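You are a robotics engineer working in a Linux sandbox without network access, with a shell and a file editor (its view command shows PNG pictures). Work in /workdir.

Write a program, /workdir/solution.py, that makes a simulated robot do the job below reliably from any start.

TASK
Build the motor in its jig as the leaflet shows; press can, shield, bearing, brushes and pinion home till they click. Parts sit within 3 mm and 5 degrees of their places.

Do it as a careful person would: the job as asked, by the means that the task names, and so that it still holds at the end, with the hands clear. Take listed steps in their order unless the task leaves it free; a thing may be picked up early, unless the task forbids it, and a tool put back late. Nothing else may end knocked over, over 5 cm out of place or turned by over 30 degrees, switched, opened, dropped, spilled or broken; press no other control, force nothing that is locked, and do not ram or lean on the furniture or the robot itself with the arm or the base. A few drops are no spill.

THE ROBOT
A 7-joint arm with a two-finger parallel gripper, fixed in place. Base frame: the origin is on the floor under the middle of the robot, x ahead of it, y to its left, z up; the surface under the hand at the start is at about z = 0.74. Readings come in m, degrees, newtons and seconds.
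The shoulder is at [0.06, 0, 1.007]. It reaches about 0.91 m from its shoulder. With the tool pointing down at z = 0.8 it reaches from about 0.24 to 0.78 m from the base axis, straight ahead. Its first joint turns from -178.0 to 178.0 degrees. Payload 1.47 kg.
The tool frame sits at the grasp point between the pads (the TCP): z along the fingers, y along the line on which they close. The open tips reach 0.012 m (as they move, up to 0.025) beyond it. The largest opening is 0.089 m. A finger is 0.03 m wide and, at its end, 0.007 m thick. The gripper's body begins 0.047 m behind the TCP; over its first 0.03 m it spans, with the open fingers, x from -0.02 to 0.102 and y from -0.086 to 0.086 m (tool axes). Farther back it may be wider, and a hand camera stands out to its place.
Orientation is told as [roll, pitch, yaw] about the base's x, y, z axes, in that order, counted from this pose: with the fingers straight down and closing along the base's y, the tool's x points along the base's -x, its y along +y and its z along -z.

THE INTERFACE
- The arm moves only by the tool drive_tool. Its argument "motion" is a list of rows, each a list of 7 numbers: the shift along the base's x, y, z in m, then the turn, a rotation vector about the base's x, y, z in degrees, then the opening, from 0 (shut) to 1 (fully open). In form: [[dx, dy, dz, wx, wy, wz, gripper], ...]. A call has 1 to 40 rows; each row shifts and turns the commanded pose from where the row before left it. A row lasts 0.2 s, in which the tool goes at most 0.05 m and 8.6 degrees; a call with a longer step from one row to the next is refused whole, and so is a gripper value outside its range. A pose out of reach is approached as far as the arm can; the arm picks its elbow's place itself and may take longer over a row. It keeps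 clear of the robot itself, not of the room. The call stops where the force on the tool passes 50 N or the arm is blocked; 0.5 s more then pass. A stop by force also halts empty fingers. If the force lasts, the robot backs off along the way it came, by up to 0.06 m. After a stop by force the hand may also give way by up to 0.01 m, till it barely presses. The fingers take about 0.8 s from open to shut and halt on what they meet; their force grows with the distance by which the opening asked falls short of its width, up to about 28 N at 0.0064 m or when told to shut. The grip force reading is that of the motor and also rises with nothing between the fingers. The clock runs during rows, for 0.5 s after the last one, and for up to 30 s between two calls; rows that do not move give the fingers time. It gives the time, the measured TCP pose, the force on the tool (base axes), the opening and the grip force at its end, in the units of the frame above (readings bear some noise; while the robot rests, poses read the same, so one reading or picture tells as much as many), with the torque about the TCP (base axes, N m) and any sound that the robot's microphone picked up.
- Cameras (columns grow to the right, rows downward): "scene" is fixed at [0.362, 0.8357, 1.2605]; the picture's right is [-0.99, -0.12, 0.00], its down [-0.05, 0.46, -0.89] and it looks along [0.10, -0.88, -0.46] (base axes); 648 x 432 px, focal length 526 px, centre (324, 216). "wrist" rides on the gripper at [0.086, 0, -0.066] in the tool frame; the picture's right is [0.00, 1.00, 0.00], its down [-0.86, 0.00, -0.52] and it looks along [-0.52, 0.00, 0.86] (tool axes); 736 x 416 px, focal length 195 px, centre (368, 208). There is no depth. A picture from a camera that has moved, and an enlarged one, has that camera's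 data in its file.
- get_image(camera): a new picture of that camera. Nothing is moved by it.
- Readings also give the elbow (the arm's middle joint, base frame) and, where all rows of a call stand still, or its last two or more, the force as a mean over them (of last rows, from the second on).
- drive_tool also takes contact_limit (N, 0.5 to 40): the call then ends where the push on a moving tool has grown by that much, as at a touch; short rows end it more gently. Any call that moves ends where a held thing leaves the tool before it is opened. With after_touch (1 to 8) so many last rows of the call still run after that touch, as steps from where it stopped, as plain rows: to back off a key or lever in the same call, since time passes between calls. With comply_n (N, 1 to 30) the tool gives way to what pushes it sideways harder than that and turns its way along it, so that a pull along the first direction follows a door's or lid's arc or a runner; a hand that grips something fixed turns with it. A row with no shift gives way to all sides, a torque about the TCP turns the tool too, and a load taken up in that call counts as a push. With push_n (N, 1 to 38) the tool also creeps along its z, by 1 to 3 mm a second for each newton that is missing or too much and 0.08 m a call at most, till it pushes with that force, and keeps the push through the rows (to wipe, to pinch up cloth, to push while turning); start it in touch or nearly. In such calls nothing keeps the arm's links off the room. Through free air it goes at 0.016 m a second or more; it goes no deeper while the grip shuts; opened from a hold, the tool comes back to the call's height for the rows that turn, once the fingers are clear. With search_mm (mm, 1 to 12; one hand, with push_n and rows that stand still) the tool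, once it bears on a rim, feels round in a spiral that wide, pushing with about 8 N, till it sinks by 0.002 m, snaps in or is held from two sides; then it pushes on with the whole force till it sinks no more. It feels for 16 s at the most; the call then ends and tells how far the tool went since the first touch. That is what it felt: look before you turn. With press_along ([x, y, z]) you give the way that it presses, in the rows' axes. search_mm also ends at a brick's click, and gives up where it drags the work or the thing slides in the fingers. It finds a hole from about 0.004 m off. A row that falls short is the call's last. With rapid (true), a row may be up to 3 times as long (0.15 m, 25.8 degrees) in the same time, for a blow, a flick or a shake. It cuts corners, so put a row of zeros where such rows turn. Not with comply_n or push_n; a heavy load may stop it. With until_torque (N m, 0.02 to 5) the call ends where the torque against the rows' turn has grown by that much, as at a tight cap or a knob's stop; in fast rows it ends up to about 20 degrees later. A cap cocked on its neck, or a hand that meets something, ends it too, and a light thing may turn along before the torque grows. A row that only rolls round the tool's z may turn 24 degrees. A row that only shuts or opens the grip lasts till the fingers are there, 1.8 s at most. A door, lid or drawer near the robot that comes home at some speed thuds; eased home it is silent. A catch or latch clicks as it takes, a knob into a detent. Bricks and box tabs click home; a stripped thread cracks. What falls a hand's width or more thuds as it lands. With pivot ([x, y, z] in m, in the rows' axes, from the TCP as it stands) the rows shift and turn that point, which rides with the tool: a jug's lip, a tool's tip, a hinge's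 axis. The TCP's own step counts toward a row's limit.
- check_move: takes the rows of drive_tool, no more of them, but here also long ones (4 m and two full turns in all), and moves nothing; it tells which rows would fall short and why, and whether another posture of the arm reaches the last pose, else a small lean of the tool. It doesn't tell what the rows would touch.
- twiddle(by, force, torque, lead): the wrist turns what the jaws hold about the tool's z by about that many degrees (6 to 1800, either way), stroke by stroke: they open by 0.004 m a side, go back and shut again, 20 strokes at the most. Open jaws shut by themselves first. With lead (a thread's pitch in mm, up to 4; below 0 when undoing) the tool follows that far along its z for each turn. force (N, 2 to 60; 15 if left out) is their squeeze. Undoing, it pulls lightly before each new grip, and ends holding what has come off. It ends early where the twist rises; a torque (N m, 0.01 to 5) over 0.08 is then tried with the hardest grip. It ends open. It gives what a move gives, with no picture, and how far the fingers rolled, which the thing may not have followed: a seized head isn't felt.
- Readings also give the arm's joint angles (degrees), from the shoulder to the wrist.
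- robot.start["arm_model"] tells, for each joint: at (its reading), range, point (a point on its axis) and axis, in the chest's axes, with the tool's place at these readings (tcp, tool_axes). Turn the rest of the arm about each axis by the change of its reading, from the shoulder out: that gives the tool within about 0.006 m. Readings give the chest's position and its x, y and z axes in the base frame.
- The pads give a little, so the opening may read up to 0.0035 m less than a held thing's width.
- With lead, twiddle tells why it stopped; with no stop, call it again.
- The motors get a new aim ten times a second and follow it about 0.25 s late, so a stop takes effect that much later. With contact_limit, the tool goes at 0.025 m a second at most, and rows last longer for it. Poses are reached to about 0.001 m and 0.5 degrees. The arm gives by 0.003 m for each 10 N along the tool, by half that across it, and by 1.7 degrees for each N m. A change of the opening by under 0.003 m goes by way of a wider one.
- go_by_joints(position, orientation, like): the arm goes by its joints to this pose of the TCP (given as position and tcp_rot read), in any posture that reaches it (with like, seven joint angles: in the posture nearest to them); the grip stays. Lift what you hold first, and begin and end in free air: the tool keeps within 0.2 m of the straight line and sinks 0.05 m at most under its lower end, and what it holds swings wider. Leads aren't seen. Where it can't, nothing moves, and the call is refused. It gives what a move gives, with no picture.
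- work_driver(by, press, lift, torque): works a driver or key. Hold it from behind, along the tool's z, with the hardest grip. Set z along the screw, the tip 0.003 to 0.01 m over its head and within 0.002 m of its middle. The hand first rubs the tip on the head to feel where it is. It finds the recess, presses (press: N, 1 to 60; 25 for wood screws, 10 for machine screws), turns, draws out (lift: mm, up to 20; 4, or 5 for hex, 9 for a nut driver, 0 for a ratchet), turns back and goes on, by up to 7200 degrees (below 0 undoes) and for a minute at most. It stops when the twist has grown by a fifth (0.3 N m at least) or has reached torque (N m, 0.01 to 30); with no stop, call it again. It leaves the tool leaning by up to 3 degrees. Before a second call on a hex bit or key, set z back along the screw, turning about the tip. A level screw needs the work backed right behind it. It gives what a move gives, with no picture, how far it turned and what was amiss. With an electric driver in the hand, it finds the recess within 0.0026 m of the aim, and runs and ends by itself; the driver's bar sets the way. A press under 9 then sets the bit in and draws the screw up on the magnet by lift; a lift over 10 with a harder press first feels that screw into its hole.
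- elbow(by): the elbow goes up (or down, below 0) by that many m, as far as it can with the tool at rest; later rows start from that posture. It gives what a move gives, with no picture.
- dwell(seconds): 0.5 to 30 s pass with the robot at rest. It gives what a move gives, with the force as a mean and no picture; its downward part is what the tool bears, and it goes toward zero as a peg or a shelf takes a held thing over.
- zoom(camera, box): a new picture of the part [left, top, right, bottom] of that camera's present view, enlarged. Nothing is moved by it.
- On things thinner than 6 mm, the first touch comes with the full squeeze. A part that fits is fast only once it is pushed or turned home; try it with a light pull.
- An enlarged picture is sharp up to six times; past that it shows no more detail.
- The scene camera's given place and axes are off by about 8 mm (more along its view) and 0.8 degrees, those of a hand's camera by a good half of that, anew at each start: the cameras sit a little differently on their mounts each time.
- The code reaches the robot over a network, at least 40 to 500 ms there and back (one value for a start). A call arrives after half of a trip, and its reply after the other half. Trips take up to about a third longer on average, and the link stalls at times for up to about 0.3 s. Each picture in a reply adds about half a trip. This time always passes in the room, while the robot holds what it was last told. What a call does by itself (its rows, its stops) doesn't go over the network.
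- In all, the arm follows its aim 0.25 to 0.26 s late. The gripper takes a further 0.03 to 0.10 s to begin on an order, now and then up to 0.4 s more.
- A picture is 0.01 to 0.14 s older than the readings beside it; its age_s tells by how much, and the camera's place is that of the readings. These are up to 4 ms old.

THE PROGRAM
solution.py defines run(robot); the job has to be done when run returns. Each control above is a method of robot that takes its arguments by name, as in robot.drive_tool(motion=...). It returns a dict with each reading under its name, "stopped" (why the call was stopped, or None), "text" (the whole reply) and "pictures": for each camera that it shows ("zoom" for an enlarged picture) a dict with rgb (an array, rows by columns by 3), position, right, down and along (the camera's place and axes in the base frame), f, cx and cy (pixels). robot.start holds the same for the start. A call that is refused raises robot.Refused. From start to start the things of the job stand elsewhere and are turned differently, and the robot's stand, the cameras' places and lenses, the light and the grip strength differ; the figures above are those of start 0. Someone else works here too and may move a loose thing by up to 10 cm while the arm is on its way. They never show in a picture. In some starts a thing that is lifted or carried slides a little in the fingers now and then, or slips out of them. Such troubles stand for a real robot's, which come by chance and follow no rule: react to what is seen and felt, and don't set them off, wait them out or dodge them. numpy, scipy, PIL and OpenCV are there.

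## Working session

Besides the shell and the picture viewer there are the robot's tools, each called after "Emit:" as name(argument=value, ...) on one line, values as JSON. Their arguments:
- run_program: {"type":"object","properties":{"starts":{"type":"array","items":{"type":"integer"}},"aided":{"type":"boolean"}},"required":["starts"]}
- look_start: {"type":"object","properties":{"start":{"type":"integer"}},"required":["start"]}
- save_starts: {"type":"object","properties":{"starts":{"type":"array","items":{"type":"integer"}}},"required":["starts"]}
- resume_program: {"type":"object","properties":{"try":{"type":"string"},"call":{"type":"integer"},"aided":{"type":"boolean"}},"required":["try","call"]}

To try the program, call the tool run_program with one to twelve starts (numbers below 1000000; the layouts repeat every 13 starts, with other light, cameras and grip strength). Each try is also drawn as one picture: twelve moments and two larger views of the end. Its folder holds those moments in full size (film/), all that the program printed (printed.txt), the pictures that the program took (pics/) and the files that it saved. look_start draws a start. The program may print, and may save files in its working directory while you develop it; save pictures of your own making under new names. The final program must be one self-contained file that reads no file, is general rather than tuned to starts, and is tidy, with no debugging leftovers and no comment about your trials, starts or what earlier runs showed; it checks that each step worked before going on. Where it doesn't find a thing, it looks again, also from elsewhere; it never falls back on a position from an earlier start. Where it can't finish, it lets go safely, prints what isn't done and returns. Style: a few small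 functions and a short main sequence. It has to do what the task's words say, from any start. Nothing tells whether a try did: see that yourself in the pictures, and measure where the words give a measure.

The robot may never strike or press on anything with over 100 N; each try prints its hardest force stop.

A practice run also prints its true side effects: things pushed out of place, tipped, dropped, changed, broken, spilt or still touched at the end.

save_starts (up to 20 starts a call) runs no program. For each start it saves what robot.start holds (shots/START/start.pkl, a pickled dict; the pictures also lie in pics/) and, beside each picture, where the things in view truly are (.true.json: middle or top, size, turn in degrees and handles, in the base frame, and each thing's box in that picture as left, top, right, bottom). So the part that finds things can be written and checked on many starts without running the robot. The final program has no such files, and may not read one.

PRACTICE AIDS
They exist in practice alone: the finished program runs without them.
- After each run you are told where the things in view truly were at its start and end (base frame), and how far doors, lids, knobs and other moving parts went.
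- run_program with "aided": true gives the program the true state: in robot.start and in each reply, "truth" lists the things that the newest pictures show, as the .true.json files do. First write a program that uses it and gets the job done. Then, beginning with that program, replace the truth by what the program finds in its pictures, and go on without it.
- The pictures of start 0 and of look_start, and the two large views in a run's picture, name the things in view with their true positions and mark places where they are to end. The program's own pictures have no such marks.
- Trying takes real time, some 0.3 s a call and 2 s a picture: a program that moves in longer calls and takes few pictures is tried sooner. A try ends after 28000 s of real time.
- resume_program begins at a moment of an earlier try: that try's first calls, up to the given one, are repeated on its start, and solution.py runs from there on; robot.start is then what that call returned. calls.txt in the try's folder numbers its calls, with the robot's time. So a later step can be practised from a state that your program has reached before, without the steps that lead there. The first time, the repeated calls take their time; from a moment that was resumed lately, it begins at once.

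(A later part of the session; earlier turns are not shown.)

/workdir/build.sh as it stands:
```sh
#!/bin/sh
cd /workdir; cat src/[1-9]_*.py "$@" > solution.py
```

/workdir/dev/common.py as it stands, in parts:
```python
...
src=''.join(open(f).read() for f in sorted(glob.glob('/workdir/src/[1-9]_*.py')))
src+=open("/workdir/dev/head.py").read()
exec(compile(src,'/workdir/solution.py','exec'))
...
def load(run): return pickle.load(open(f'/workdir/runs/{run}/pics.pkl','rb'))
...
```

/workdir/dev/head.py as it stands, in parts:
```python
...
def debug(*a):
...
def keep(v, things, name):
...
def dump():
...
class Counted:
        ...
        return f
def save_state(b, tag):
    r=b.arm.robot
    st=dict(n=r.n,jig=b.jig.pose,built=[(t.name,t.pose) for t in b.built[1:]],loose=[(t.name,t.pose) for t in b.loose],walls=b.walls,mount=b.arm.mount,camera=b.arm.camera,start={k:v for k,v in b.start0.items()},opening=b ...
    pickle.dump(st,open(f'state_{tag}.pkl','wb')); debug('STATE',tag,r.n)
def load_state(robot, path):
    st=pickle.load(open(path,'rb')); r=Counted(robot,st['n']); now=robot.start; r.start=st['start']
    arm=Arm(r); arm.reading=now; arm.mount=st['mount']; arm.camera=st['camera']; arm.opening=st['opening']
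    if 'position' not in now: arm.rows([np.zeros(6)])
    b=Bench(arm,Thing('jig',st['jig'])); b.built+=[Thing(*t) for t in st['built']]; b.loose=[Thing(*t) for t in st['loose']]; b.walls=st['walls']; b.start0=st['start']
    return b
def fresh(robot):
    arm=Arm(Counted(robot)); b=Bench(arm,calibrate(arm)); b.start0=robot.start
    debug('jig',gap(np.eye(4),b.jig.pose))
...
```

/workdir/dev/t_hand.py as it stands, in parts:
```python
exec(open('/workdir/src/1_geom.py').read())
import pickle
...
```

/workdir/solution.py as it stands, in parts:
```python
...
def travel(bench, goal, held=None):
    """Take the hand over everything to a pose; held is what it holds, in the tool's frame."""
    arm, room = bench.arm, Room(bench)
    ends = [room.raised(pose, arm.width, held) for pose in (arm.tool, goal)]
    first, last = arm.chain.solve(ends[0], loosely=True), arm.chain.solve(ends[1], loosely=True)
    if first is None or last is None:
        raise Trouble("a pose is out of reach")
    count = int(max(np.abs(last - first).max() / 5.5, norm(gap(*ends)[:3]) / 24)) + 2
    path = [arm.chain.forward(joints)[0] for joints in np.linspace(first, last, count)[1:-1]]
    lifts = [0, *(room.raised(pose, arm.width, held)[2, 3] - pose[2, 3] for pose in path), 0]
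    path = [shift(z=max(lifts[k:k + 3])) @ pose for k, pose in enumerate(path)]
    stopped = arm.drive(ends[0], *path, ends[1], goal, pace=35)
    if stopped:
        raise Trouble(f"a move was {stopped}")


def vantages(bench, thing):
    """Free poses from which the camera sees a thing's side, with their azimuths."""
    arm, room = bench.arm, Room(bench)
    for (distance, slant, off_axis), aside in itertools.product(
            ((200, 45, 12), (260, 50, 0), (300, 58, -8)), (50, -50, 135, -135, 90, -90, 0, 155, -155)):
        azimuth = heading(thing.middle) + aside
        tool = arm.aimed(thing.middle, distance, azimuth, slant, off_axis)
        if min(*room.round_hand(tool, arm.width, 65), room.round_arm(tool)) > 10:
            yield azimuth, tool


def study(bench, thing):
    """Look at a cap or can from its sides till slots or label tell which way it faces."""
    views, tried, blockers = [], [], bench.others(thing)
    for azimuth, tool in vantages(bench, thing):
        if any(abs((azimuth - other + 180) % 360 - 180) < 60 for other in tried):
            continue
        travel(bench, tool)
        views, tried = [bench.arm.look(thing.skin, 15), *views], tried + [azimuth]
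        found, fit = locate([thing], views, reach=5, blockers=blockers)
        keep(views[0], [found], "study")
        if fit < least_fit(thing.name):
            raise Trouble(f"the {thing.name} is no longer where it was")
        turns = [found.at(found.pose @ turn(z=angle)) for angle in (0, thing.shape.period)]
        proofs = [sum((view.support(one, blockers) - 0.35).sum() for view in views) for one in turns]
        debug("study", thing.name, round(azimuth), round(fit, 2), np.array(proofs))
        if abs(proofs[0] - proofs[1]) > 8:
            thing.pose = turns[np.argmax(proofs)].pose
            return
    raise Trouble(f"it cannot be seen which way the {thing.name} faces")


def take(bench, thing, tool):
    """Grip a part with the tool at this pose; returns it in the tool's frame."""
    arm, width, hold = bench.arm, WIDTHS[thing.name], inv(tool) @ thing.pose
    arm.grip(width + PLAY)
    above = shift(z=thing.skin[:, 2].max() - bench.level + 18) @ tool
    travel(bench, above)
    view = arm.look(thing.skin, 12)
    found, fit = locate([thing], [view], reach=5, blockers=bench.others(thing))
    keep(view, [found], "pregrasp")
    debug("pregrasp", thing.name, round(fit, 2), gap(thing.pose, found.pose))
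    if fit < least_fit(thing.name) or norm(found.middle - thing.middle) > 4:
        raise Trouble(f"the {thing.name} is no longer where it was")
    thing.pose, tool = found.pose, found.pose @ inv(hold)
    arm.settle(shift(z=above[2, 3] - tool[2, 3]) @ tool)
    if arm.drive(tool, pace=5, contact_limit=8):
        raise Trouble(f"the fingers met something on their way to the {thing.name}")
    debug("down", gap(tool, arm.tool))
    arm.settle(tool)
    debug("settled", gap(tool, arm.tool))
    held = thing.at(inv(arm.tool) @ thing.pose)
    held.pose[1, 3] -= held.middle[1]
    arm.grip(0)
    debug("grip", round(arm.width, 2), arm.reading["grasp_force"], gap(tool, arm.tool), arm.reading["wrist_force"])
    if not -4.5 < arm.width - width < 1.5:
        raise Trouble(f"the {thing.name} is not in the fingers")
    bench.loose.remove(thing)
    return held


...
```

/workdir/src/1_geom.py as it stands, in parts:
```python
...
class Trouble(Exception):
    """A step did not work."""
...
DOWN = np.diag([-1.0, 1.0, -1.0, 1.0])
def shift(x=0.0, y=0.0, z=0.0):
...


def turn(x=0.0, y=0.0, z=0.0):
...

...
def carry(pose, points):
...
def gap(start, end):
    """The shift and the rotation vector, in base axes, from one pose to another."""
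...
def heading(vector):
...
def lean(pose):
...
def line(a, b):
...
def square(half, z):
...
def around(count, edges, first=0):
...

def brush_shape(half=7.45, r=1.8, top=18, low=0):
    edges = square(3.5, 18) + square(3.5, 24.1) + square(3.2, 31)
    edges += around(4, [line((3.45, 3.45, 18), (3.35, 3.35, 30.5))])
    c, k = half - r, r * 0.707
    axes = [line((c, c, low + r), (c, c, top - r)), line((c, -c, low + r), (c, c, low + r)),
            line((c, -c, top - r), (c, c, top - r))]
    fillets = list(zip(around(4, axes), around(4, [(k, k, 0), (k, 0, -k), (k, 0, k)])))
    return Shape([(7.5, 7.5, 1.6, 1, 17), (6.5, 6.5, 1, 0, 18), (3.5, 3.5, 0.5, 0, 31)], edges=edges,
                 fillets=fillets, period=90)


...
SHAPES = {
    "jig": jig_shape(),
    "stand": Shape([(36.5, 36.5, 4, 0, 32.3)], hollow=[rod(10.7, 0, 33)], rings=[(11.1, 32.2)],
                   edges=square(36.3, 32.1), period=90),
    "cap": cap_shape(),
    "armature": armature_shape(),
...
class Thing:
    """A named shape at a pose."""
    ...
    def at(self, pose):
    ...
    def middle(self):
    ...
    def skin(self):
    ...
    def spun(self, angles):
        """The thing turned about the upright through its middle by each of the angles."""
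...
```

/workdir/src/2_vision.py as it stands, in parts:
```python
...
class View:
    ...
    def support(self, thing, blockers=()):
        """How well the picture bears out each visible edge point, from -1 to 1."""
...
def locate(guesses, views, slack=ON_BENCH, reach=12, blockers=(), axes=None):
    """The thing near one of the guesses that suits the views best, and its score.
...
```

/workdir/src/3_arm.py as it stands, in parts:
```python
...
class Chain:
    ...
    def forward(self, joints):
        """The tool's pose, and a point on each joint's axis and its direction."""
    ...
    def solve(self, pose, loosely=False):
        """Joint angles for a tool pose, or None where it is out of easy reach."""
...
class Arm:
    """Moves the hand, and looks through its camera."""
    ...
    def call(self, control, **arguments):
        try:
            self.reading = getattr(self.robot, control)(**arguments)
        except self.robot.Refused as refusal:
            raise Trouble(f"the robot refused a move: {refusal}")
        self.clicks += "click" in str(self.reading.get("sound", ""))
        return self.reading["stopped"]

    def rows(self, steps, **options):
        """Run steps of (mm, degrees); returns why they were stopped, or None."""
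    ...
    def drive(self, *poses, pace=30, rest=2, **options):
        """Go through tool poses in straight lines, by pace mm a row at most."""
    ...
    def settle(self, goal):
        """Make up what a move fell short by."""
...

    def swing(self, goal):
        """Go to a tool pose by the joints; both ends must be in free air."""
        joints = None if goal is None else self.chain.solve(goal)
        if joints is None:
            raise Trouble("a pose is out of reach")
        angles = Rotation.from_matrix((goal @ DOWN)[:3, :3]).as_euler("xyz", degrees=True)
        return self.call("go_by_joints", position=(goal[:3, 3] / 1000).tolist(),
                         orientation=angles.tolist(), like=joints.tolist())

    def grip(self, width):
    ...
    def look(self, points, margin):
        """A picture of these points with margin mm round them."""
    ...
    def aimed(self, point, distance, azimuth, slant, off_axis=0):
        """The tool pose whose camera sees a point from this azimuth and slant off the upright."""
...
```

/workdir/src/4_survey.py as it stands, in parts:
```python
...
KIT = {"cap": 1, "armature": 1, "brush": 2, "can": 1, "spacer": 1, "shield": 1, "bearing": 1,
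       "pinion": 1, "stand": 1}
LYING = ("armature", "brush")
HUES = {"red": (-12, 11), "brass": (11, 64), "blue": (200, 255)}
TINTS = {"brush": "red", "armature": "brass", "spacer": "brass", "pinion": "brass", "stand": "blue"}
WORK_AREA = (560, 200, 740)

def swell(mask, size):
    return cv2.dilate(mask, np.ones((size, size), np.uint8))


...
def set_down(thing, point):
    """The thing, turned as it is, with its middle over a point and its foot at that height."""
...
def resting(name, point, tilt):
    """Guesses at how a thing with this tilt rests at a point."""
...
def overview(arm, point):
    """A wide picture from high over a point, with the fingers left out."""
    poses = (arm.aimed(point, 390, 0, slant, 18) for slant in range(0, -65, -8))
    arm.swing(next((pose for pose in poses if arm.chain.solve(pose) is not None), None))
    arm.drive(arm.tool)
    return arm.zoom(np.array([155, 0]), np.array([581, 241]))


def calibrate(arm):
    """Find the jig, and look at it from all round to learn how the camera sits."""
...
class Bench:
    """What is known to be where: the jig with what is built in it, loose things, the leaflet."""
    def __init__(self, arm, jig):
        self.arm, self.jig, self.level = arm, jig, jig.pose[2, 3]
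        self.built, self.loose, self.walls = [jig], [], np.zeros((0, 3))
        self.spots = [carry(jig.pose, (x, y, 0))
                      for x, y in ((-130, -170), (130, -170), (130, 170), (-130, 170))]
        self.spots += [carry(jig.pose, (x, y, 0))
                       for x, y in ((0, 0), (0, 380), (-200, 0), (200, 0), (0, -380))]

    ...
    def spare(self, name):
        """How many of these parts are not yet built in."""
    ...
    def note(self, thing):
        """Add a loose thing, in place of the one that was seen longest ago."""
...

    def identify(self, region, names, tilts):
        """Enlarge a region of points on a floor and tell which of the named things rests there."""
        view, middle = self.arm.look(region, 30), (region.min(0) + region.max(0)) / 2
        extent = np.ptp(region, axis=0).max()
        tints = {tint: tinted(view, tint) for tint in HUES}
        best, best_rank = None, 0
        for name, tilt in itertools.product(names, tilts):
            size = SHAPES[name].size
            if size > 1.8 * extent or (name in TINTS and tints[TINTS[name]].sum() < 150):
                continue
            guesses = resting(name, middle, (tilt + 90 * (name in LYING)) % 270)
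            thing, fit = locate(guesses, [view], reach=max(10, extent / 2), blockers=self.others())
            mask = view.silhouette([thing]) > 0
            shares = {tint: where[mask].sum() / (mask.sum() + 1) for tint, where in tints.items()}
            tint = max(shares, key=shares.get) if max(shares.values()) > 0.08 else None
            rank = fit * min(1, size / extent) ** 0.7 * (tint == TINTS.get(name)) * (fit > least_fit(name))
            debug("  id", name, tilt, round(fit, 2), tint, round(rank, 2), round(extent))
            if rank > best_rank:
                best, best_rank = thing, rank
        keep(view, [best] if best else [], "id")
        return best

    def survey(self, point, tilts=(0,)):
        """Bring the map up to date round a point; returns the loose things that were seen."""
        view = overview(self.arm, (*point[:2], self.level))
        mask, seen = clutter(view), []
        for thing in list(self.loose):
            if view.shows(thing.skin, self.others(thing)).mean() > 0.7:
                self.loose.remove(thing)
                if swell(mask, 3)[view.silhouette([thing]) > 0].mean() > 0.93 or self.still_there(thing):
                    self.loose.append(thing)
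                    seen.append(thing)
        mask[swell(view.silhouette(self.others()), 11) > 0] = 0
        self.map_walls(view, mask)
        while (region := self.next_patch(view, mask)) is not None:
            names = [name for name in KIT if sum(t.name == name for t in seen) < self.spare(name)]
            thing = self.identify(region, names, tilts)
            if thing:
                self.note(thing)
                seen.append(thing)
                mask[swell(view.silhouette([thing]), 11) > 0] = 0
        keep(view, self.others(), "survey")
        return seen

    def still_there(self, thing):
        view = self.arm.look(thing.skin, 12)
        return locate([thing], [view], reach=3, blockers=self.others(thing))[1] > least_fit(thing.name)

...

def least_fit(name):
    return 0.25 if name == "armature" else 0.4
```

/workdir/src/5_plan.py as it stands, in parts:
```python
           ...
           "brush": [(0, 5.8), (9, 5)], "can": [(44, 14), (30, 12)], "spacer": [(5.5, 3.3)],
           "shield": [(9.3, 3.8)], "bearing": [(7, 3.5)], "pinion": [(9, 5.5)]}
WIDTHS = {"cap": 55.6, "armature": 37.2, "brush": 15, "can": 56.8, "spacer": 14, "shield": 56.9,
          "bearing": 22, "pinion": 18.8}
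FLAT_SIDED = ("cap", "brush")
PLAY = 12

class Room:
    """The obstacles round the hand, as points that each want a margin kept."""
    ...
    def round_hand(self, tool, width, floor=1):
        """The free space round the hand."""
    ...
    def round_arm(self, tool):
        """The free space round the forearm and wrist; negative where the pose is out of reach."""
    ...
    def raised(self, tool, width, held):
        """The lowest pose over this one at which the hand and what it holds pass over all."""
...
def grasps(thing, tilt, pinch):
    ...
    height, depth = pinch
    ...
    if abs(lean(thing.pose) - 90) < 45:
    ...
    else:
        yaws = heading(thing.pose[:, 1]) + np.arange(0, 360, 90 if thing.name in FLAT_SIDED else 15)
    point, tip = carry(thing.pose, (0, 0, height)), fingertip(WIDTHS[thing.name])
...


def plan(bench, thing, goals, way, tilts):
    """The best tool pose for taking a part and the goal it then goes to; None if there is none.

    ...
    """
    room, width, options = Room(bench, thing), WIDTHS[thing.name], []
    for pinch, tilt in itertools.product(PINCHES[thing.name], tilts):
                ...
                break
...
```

View /tmp/a.png

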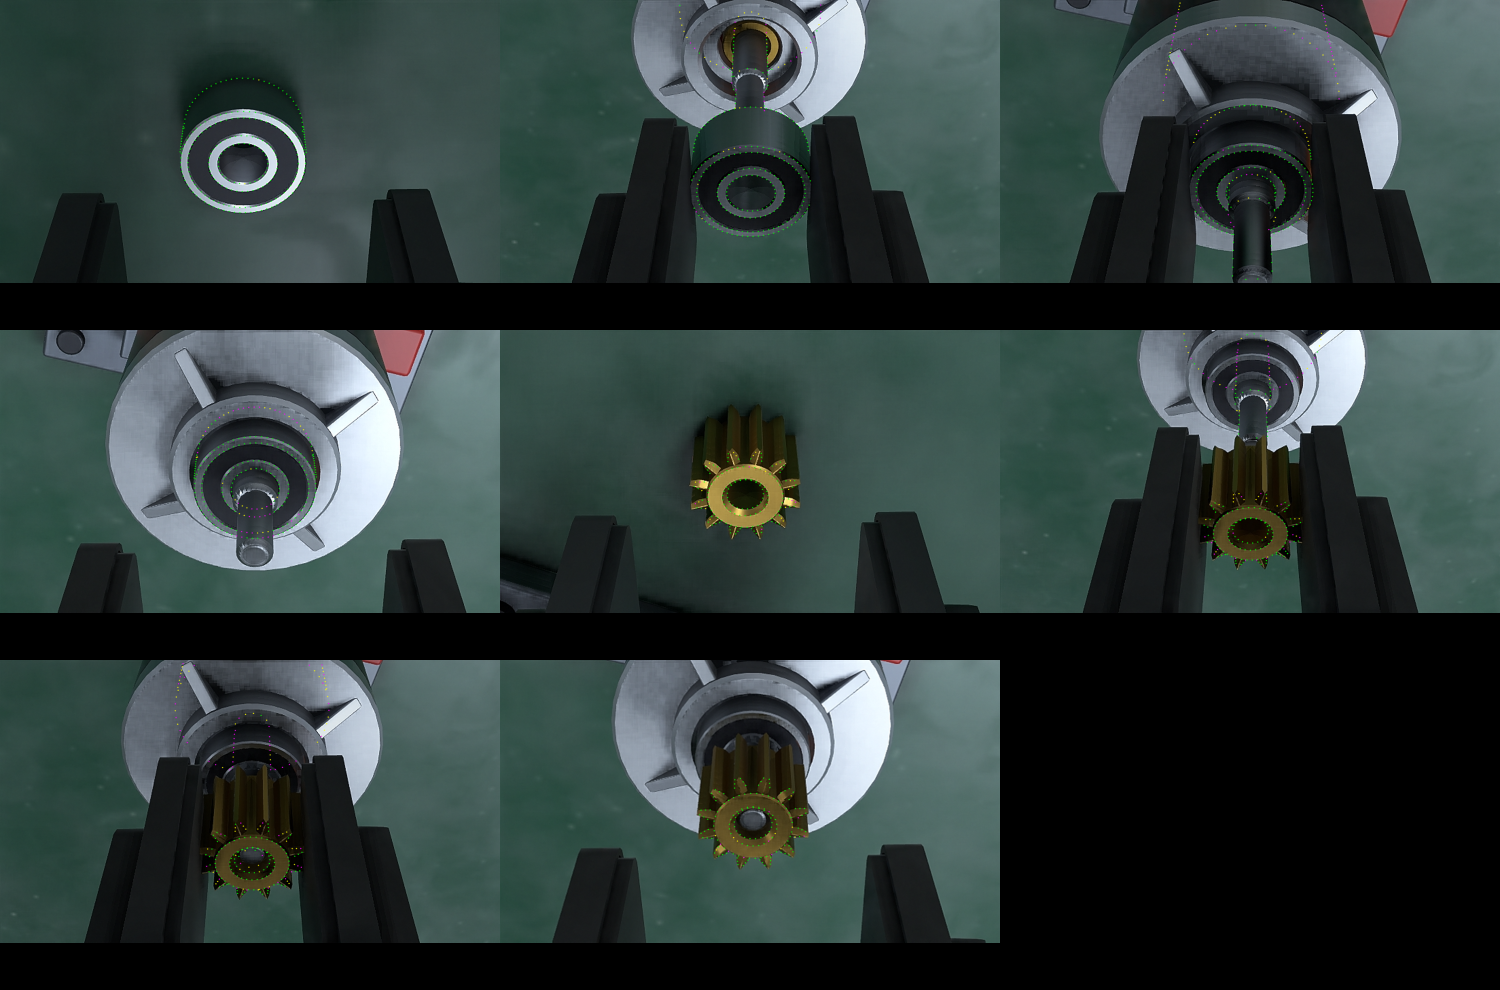

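```bash
cd /workdir
python3 - <<'E'
s=open('src/1_geom.py').read()
s=s.replace('''def brush_shape(half=7.45, r=1.8, top=18, low=0):
    edges = square(3.5, 18) + square(3.5, 24.1) + square(3.2, 31)
    edges += around(4, [line((3.45, 3.45, 18), (3.35, 3.35, 30.5))])
    c, k = half - r, r * 0.707
    axes = [line((c, c, low + r), (c, c, top - r)), line((c, -c, low + r), (c, c, low + r)),
            line((c, -c, top - r), (c, c, top - r))]
''','''def brush_shape():
    edges = square(3.5, 18) + square(3.5, 24.1) + square(3.2, 31)
    edges += around(4, [line((3.45, 3.45, 18), (3.35, 3.35, 30.5))])
    c, k, low, top = 5.65, 1.27, 1.8, 16.2
    axes = [line((c, c, low), (c, c, top)), line((c, -c, low), (c, c, low)),
            line((c, -c, top), (c, c, top))]
''')
open('src/1_geom.py','w').write(s)

s=open('src/3_arm.py').read()
s=s.replace('''        self.clicks += "click" in str(self.reading.get("sound", ""))
''','''        self.clicks += any(sound in str(self.reading.get("heard")) for sound in ("snap", "click"))
''')
s=s.replace('''    def swing(self, goal):''','''    def rise(self, height):
        """Lift the hand straight up till its tips are at this height."""
        tips = carry(self.tool, (0, 0, 25))
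        if tips[2] < height:
            self.drive(shift(z=height - tips[2]) @ self.tool, rest=0)

    def swing(self, goal):''')
open('src/3_arm.py','w').write(s)

s=open('src/4_survey.py').read()
s=s.replace('''    poses = (arm.aimed(point, 390, 0, slant, 18) for slant in range(0, -65, -8))
''','''    poses = (arm.aimed(point, 390, 0, slant, 18) for slant in range(0, -65, -8))
    arm.rise(point[2] + 230)
''')
s=s.replace('''        self.built, self.loose, self.walls = [jig], [], np.zeros((0, 3))
''','''        self.built, self.loose, self.walls = [jig], [], np.zeros((0, 3))
        self.held, self.origin, self.upset = None, None, set()
''')
s=s.replace('''    def identify(self, region, names, tilts):''','''    def lose(self, thing):
        """Take a thing off the map; the next search begins where it was."""
        self.loose = [other for other in self.loose if other is not thing]
        self.spots.insert(0, thing.middle)

    def missing(self, known):
        return [name for name in KIT if sum(thing.name == name for thing in known) < self.spare(name)]

    def identify(self, region, names):''')
s=s.replace('''        for name, tilt in itertools.product(names, tilts):
            size = SHAPES[name].size
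''','''        for name, tilt in itertools.product(names, (0, 90, 180)):
            size = SHAPES[name].size
            if tilt != usual_tilt(name) and name not in self.upset:
                continue
''')
s=s.replace("resting(name, middle, (tilt + 90 * (name in LYING)) % 270)","resting(name, middle, tilt)")
s=s.replace("def survey(self, point, tilts=(0,)):","def survey(self, point):")
s=s.replace('''            names = [name for name in KIT if sum(t.name == name for t in seen) < self.spare(name)]
            thing = self.identify(region, names, tilts)
''','''            thing = self.identify(region, self.missing(seen))
''')
s=s.replace('''    def still_there(self, thing):''','''    def survey_jig(self):
        """Look on the jig for what is not on the map; returns what was seen."""
        overview(self.arm, self.jig.pose[:3, 3])
        for floor in 20, 8:
            region = carry(self.jig.pose, [(-40, -40, floor), (40, 40, floor)])
            if thing := self.identify(region, self.missing(self.loose)):
                self.note(thing)
                return [thing]
        return []

    def still_there(self, thing):''')
s=s.replace('''def least_fit(name):
    return 0.25 if name == "armature" else 0.4
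''','').rstrip()+"\n"
s=s.replace('''LYING = ("armature", "brush")
''','')
s=s.replace('''def swell(mask, size):''','''def usual_tilt(name):
    return 90 if name in ("armature", "brush") else 0


def least_fit(name):
    return 0.25 if name == "armature" else 0.4


def swell(mask, size):''')
open('src/4_survey.py','w').write(s)

s=open('src/5_plan.py').read()
s=s.replace('"bearing": [(7, 3.5)]','"bearing": [(8.8, 2)]')
s=s.replace('''FLAT_SIDED = ("cap", "brush")
''','''FLATS = {"cap": range(0, 360, 90), "brush": range(0, 360, 90), "pinion": range(15, 360, 30)}
''')
s=s.replace("np.arange(0, 360, 90 if thing.name in FLAT_SIDED else 15)","np.array(FLATS.get(thing.name, range(0, 360, 15)))")
s=s.replace("def plan(bench, thing, goals, way, tilts):","def plan(bench, thing, goals, way, tilts, left_out=()):")
s=s.replace("room, width, options = Room(bench, thing), WIDTHS","room, width, options = Room(bench, thing, *left_out), WIDTHS")
open('src/5_plan.py','w').write(s)
E
cat > src/6_steps.py <<'E'


# ---------------------------------------------------------------- handling

UP = np.array([0.0, 0.0, 1.0])


def travel(bench, goal):
    """Take the hand, with what it holds, over everything to a pose."""
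    arm, room, held = bench.arm, Room(bench), bench.held
    ends = [room.raised(pose, arm.width, held) for pose in (arm.tool, goal)]
    first, last = arm.chain.solve(ends[0], loosely=True), arm.chain.solve(ends[1], loosely=True)
    if first is None or last is None:
        raise Trouble("a pose is out of reach")
    count = int(max(np.abs(last - first).max() / 5.5, norm(gap(*ends)[:3]) / 24)) + 2
    path = [arm.chain.forward(joints)[0] for joints in np.linspace(first, last, count)[1:-1]]
    lifts = [0, *(room.raised(pose, arm.width, held)[2, 3] - pose[2, 3] for pose in path), 0]
    path = [shift(z=max(lifts[k:k + 3])) @ pose for k, pose in enumerate(path)]
    stopped = arm.drive(ends[0], *path, ends[1], goal, pace=35)
    if stopped:
        raise Trouble(f"a move was {stopped}")


def find(bench, name):
    """The loose parts of this name, sought where they were last seen and then all over."""
    for _ in range(2):
        for place in [thing.middle for thing in bench.loose if thing.name == name] + bench.spots + [None]:
            seen = bench.survey_jig() if place is None else bench.survey(place)
            if found := [thing for thing in seen if thing.name == name]:
                return found
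        bench.upset.add(name)
    raise Trouble(f"the {name} was not found")


def vantages(bench, thing):
    """Free poses from which the camera sees a thing's side, with their azimuths."""
    arm, room = bench.arm, Room(bench)
    for (distance, slant, off_axis), aside in itertools.product(
            ((200, 45, 12), (260, 50, 0), (300, 58, -8)), (50, -50, 135, -135, 90, -90, 0, 155, -155)):
        azimuth = heading(thing.middle) + aside
        tool = arm.aimed(thing.middle, distance, azimuth, slant, off_axis)
        if min(*room.round_hand(tool, arm.width, 65), room.round_arm(tool)) > 10:
            yield azimuth, tool


def confirm(bench, thing, views):
    """Bring a loose thing's pose up to date from close views, or find that it has gone."""
    found, fit = locate([thing], views, reach=5, blockers=bench.others(thing))
    keep(views[0], [found], "confirm")
    debug("confirm", thing.name, round(fit, 2), gap(thing.pose, found.pose))
    if fit < least_fit(thing.name) or norm(found.middle - thing.middle) > 4:
        bench.lose(thing)
        raise Trouble(f"the {thing.name} is no longer where it was")
    thing.pose = found.pose


def study(bench, thing):
    """Look at a cap or can from its sides till slots or label tell which way it faces."""
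    views, tried, blockers = [], [], bench.others(thing)
    for azimuth, tool in vantages(bench, thing):
        if any(abs((azimuth - other + 180) % 360 - 180) < 60 for other in tried):
            continue
        travel(bench, tool)
        views, tried = [bench.arm.look(thing.skin, 15), *views], tried + [azimuth]
        confirm(bench, thing, views)
        turns = [thing.at(thing.pose @ turn(z=angle)) for angle in (0, thing.shape.period)]
        proofs = [sum((view.support(one, blockers) - 0.35).sum() for view in views) for one in turns]
        debug("study", thing.name, round(azimuth), np.array(proofs))
        if abs(proofs[0] - proofs[1]) > 8:
            thing.pose = turns[np.argmax(proofs)].pose
            return
    raise Trouble(f"it cannot be seen which way the {thing.name} faces")


def gripping(arm, name):
    return -4.5 < arm.width - WIDTHS[name] < 2


def take(bench, thing, tool):
    """Grip a part with the tool at this pose, after a last look."""
    arm, hold = bench.arm, inv(tool) @ thing.pose
    above = shift(z=thing.skin[:, 2].max() - thing.skin[:, 2].min() + 18)
    arm.grip(WIDTHS[thing.name] + PLAY)
    travel(bench, above @ tool)
    confirm(bench, thing, [arm.look(thing.skin, 12)])
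    tool = thing.pose @ inv(hold)
    arm.settle(above @ tool)
    if arm.drive(tool, pace=5, contact_limit=8):
        bench.lose(thing)
        raise Trouble(f"the fingers met something on their way to the {thing.name}")
    arm.settle(tool)
    held = thing.at(inv(arm.tool) @ thing.pose)
    held.pose[1, 3] -= held.middle[1]
    arm.grip(0)
    debug("grip", thing.name, round(arm.width, 2), "tilt", round(lean(tool @ DOWN)), gap(tool, arm.tool))
    if not gripping(arm, thing.name):
        arm.grip(WIDTHS[thing.name] + PLAY)
        bench.lose(thing)
        raise Trouble(f"the {thing.name} is not in the fingers")
    bench.loose.remove(thing)
    bench.held, bench.origin = held, thing.pose


def sight(bench):
    """See how the held part sits in the fingers, where it may have slid; returns it as it stands."""
    arm, held = bench.arm, bench.held
    if not gripping(arm, held.name):
        raise Trouble(f"the {held.name} slipped out of the fingers")
    part = held.at(arm.tool @ held.pose)
    view, axes = arm.look(part.skin, 12), shift(*part.middle) @ turn(z=heading(arm.tool[:, 1]))
    sunk, fit = locate([part], [view], (0.4, 0.3, 4, 1.5, 0.5, 0.7), 12, bench.built, axes)
    swung, better = locate([part], [view], (0.4, 5, 5, 8, 0.5, 0.7), 12, bench.built, axes)
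    debug("sight", held.name, round(fit, 2), gap(part.pose, sunk.pose), round(better, 2), gap(part.pose, swung.pose))
    part = swung if better > fit + 0.08 else sunk
    keep(view, [part], "sight")
    if max(fit, better) < 0.7 * least_fit(held.name):
        raise Trouble(f"the {held.name} cannot be made out in the fingers")
    held.pose = inv(arm.tool) @ part.pose
    return part


def release(bench, way):
    """Open the fingers and draw them back along a way; returns the part that was held."""
    arm, part = bench.arm, bench.held.at(bench.arm.tool @ bench.held.pose)
    arm.grip(WIDTHS[part.name] + PLAY)
    bench.held = None
    back = shift(*20 * way / norm(way)) @ arm.tool
    arm.drive(back, shift(z=20) @ back, pace=15)
    return part


def put_down(bench, goal):
    """Lower the held part onto the bench till it touches, and let go."""
    arm, held = bench.arm, bench.held
    travel(bench, shift(z=25) @ goal @ inv(held.pose))
    arm.drive(shift(z=-3) @ goal @ inv(held.pose), pace=2, contact_limit=3)
    if not gripping(arm, held.name):
        raise Trouble(f"the {held.name} slipped out of the fingers")
    bench.note(release(bench, UP))


def let_go(bench):
    """Empty the hand after some trouble: put back what it holds, or note that it fell."""
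    arm, held = bench.arm, bench.held
    if held and gripping(arm, held.name):
        try:
            put_down(bench, bench.origin)
        except Trouble as trouble:
            print(trouble)
    if bench.held:
        bench.upset.add(held.name)
        bench.lose(release(bench, UP))


def free_spots(bench, thing):
    """The roomiest places on the bench near the jig."""
    spots = carry(bench.jig.pose, np.mgrid[-200:101:25, -275:276:25, 0:1].reshape(3, -1).T)
    spots = spots[np.abs(norm(spots[:, :2], axis=1) - 540) < 130]
    taken = Room(bench, thing).points[::4, :2]
    space = norm(spots[:, None, :2] - taken, axis=2).min(1).clip(None, 130)
    order = np.argsort(norm(spots - bench.jig.middle, axis=1) / 10 - space)
    chosen = []
    for spot in spots[order]:
        if len(chosen) < 3 and all(norm(spot - other) > 90 for other in chosen):
            chosen.append(spot)
    return chosen


def move_aside(bench, thing, suits=lambda thing: True):
    """Take a part to a free spot, turned in a way that suits; returns whether there was a way."""
    for spot in free_spots(bench, thing):
        poses = [one.pose for one in set_down(thing, spot).spun(range(0, 360, 30)) if suits(one)]
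        if move := plan(bench, thing, lambda hold: poses, 60 * UP, (0, 15, 30, 45)):
            debug("move aside", thing.name, spot)
            take(bench, thing, move[0])
            put_down(bench, move[1])
            return True
    return False
E
cat > src/7_build.py <<'E'


# ---------------------------------------------------------------- building

ORDER = ("cap", "armature", "brush", "brush", "can", "spacer", "shield", "bearing", "pinion")
CLICKING = ("brush", "can", "shield", "bearing", "pinion")
# Each part's height in the jig, the turn that leaves it as good, and the length of its way in.
SEATS = {"cap": (20, 180, 15), "armature": (22.4, 15, 44), "can": (54.2, 360, 105),
         "spacer": (112.4, 15, 46), "shield": (109.4, 90, 50), "bearing": (122.4, 15, 37),
         "pinion": (138.2, 30, 21)}
TILTS = {"armature": (45, 40, 50), "brush": (12,)}


def seats(bench, name):
    """The poses in which the part is home, and the way out from there."""
    front = bench.jig.pose @ turn(z=-90)
    if name == "brush":
        pose = front @ turn(z=180 * bench.spare("brush")) @ shift(45.9, 0, 42.6) @ turn(y=-90)
        return [pose @ turn(z=angle) for angle in range(0, 360, 90)], -20 * pose[:3, 2]
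    height, period, way = SEATS[name]
    return [front @ shift(z=height) @ turn(z=angle) for angle in range(0, 360, period)], way * UP


def plan_fitting(bench, thing, *left_out):
    poses, way = seats(bench, thing.name)
    return plan(bench, thing, lambda hold: poses, way, TILTS.get(thing.name, (0, 15, 30, 45)), left_out)


def make_way(bench, thing):
    """Move a part that cannot be fitted from where it lies, or else what is in its way."""
    if move_aside(bench, thing, lambda moved: plan_fitting(bench, moved, thing)):
        return
    others = [other for other in bench.loose if other is not thing and other.name in ORDER]
    others.sort(key=lambda other: (not plan_fitting(bench, thing, other),
                                   min(norm(other.middle - near.middle) for near in (thing, bench.jig))))
    if not any(move_aside(bench, other) for other in others[:3]):
        raise Trouble(f"there is no way to take the {thing.name} to its place")


def press(bench, seat, way, force, feel):
    """Push the held part along its way in; with feel, a rim that it meets is felt round."""
    arm, out, home = bench.arm, way / norm(way), seat @ inv(bench.held.pose)
    arm.drive(shift(*way) @ home)
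    arm.settle(shift(*way) @ home)
    debug("hover", gap(shift(*way) @ home, arm.tool))
    if feel:
        arm.drive(home, pace=2, contact_limit=3)
        arm.rows([np.zeros(6)] * 5, push_n=force, search_mm=4, press_along=(-out).tolist())
        debug("felt", gap(home, arm.tool), arm.reading["text"][-400:])
    else:
        arm.drive(shift(*12 * out) @ home, pace=3, rest=0, contact_limit=7)
    arm.drive(shift(*-10 * out) @ home, pace=1, contact_limit=force)
    debug("pressed", gap(home, arm.tool), arm.reading["wrist_force"])


def insert(bench, seat):
    """Take the held part to its seat and press it home."""
    arm, name, way = bench.arm, bench.held.name, seats(bench, bench.held.name)[1]
    travel(bench, shift(*way + 15 * UP) @ seat @ inv(bench.held.pose))
    clicks = arm.clicks
    for force, feel in (12, False), (15, True), (18, True):
        sight(bench)
        press(bench, seat, way, force, feel)
        miss = norm(sight(bench).pose[:3, 3] - seat[:3, 3])
        debug("miss", name, round(miss, 1), arm.clicks - clicks)
        if (miss < 4 if arm.clicks > clicks else miss < 2 and name not in CLICKING):
            bench.built.append(release(bench, way).at(seat))
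            return
        arm.drive(shift(*way) @ seat @ inv(bench.held.pose), pace=3, contact_limit=12)
    raise Trouble(f"the {name} did not go home")


def attempt(bench, name):
    """Fit a part, or clear the way for it."""
    things = find(bench, name)
    for thing in things:
        if name in ("cap", "can"):
            study(bench, thing)
        if move := plan_fitting(bench, thing):
            take(bench, thing, move[0])
            return insert(bench, move[1])
    return make_way(bench, things[0])


def fit_part(bench, name):
    count = len(bench.built)
    for _ in range(8):
        try:
            attempt(bench, name)
        except Trouble as trouble:
            print(trouble)
            debug("TROUBLE", trouble, bench.arm.tool[:3, 3])
            let_go(bench)
        if len(bench.built) > count:
            return
    raise Trouble(f"the {name} could not be fitted")


def map_bench(arm):
    bench = Bench(arm, calibrate(arm))
    for spot in bench.spots[:4]:
        bench.survey(spot)
    if bench.missing(bench.loose):
        bench.survey_jig()
    return bench
E
cat > src/9_run.py <<'E'


def run(robot):
    arm, left = Arm(robot), list(ORDER)
    try:
        bench = map_bench(arm)
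        while left:
            fit_part(bench, left[0])
            left.pop(0)
    except Trouble as trouble:
        print(f"{trouble}; not fitted: {', '.join(left)}")
    arm.rise(WORK_AREA[2] + 260)
E
python3 - <<'E'
s=open('/workdir/dev/head.py').read()
a=s.index('def save_state')
s=s[:a]+'''def save_state(b, tag):
    r=b.arm.robot
    st=dict(n=r.n,jig=b.jig.pose,built=[(t.name,t.pose) for t in b.built[1:]],loose=[(t.name,t.pose) for t in b.loose],walls=b.walls,mount=b.arm.mount,camera=b.arm.camera,start=r.start,opening=b.arm.opening,spots=b.spots,upset=b.upset)
    pickle.dump(st,open(f'state_{r.n}.pkl','wb')); debug('STATE',tag,r.n,'t',b.arm.reading['clock'],'cpu',round(time.process_time()))
def load_state(robot, path):
    st=pickle.load(open(path,'rb')); r=Counted(robot,st['n']); now=robot.start; r.start=st['start']
    arm=Arm(r); arm.reading=now; arm.mount=st['mount']; arm.camera=st['camera']; arm.opening=st['opening']
    if 'position' not in now: arm.rows([np.zeros(6)])
    b=Bench(arm,Thing('jig',st['jig'])); b.built+=[Thing(*t) for t in st['built']]; b.loose=[Thing(*t) for t in st['loose']]; b.walls=st['walls']; b.spots=st.get('spots',b.spots); b.upset=st.get('upset',set())
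    return b
def F(arm): return np.array(arm.reading['wrist_force'])
'''
open('/workdir/dev/head.py','w').write(s)
E
cat > dev/tail_full.py <<'E'

_run,_attempt,_map=run,attempt,map_bench
def attempt(b,name):
    save_state(b,name); return _attempt(b,name)
def map_bench(arm):
    b=_map(arm); debug('jig',gap(np.eye(4),b.jig.pose)); debug('loose',[(t.name,*t.middle.round().astype(int).tolist()) for t in b.loose]); return b
def run(robot):
    try: _run(Counted(robot))
    finally: dump(); debug('END cpu',round(time.process_time()))
E
./build.sh dev/head.py dev/tail_full.py; python3 -c "import solution"
```

```text
(no output)
```

Emit:
run_program(starts=[1,5])

```text
start 1: the program ran to its end; ended at 1261 s after 806 calls; force stops 0; side effects: none; picture: runs/019_start1/film.png
truly, at the start (base frame, m): brush end cap middle [0.457, 0.281, 0.76], turned -123.0 degrees; wound armature middle [0.662, 0.245, 0.759], turned -165.0 degrees; brass spacer middle [0.506, -0.155, 0.745], turned 3.0 degrees; motor can middle [0.425, 0.067, 0.77], turned 136.0 degrees; front shield middle [0.675, 0.088, 0.749], turned -140.0 degrees; front bearing middle [0.381, 0.174, 0.745], turned -145.0 degrees; brush cartridge middle [0.607, 0.007, 0.747], turned 13.0 degrees; brush cartridge middle [0.586, -0.087, 0.747], turned -2.0 degrees; motor pinion middle [0.547, 0.045, 0.748], turned 100.0 degrees
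truly, at the end (base frame, m): brush end cap middle [0.54, 0.15, 0.78], turned 90.0 degrees; wound armature middle [0.54, 0.15, 0.827], turned -33.0 degrees; brass spacer middle [0.54, 0.15, 0.857], turned 90.0 degrees; motor can middle [0.54, 0.15, 0.824], turned -90.0 degrees; front shield middle [0.54, 0.15, 0.86], turned -85.0 degrees; front bearing middle [0.381, 0.174, 0.745], turned -145.0 degrees; brush cartridge middle [0.54, 0.181, 0.783], turned -179.0 degrees; brush cartridge middle [0.54, 0.119, 0.783], turned 0.0 degrees; motor pinion middle [0.547, 0.045, 0.748], turned 100.0 degrees; armature stand middle [0.54, 0.385, 0.756], turned -90.0 degrees
the armature did not go home
the armature did not go home
the shield slipped out of the fingers
the shield was not found
the shield was not found
the shield was not found
the shield was not found
the shield was not found
the shield was not found
the shield was not found
the shield could not be fitted; not fitted: shield, bearing, pinion

start 5: the program ran to its end; ended at 775 s after 376 calls; force stops 0; side effects: none; picture: runs/019_start5/film.png
truly, at the start (base frame, m): brush end cap middle [0.393, 0.149, 0.76], turned -163.0 degrees; wound armature middle [0.593, 0.162, 0.778], turned 87.0 degrees; brass spacer middle [0.633, -0.012, 0.745], turned -125.0 degrees; motor can middle [0.765, 0.144, 0.77], turned 72.0 degrees; front shield middle [0.679, -0.162, 0.749], turned 99.0 degrees; front bearing middle [0.502, -0.077, 0.745], turned -31.0 degrees; brush cartridge middle [0.662, 0.037, 0.747], turned 4.0 degrees; brush cartridge middle [0.418, 0.041, 0.747], turned -27.0 degrees; motor pinion middle [0.448, -0.1, 0.748], turned -23.0 degrees
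truly, at the end (base frame, m): brush end cap middle [0.59, 0.15, 0.78], turned 90.0 degrees; wound armature middle [0.59, 0.15, 0.827], turned 94.0 degrees; motor can middle [0.59, 0.15, 0.824], turned -90.0 degrees; front shield middle [0.59, 0.15, 0.859], turned -179.0 degrees; front bearing middle [0.59, 0.15, 0.868], turned 74.0 degrees; brush cartridge middle [0.59, 0.119, 0.783], turned -1.0 degrees; brush cartridge middle [0.59, 0.181, 0.783], turned -180.0 degrees; motor pinion middle [0.59, 0.15, 0.886], turned 62.0 degrees; armature stand middle [0.59, 0.385, 0.756], turned -90.0 degrees; leaflet middle [0.968, 0.047, 0.873], turned -90.0 degrees
the armature did not go home
```

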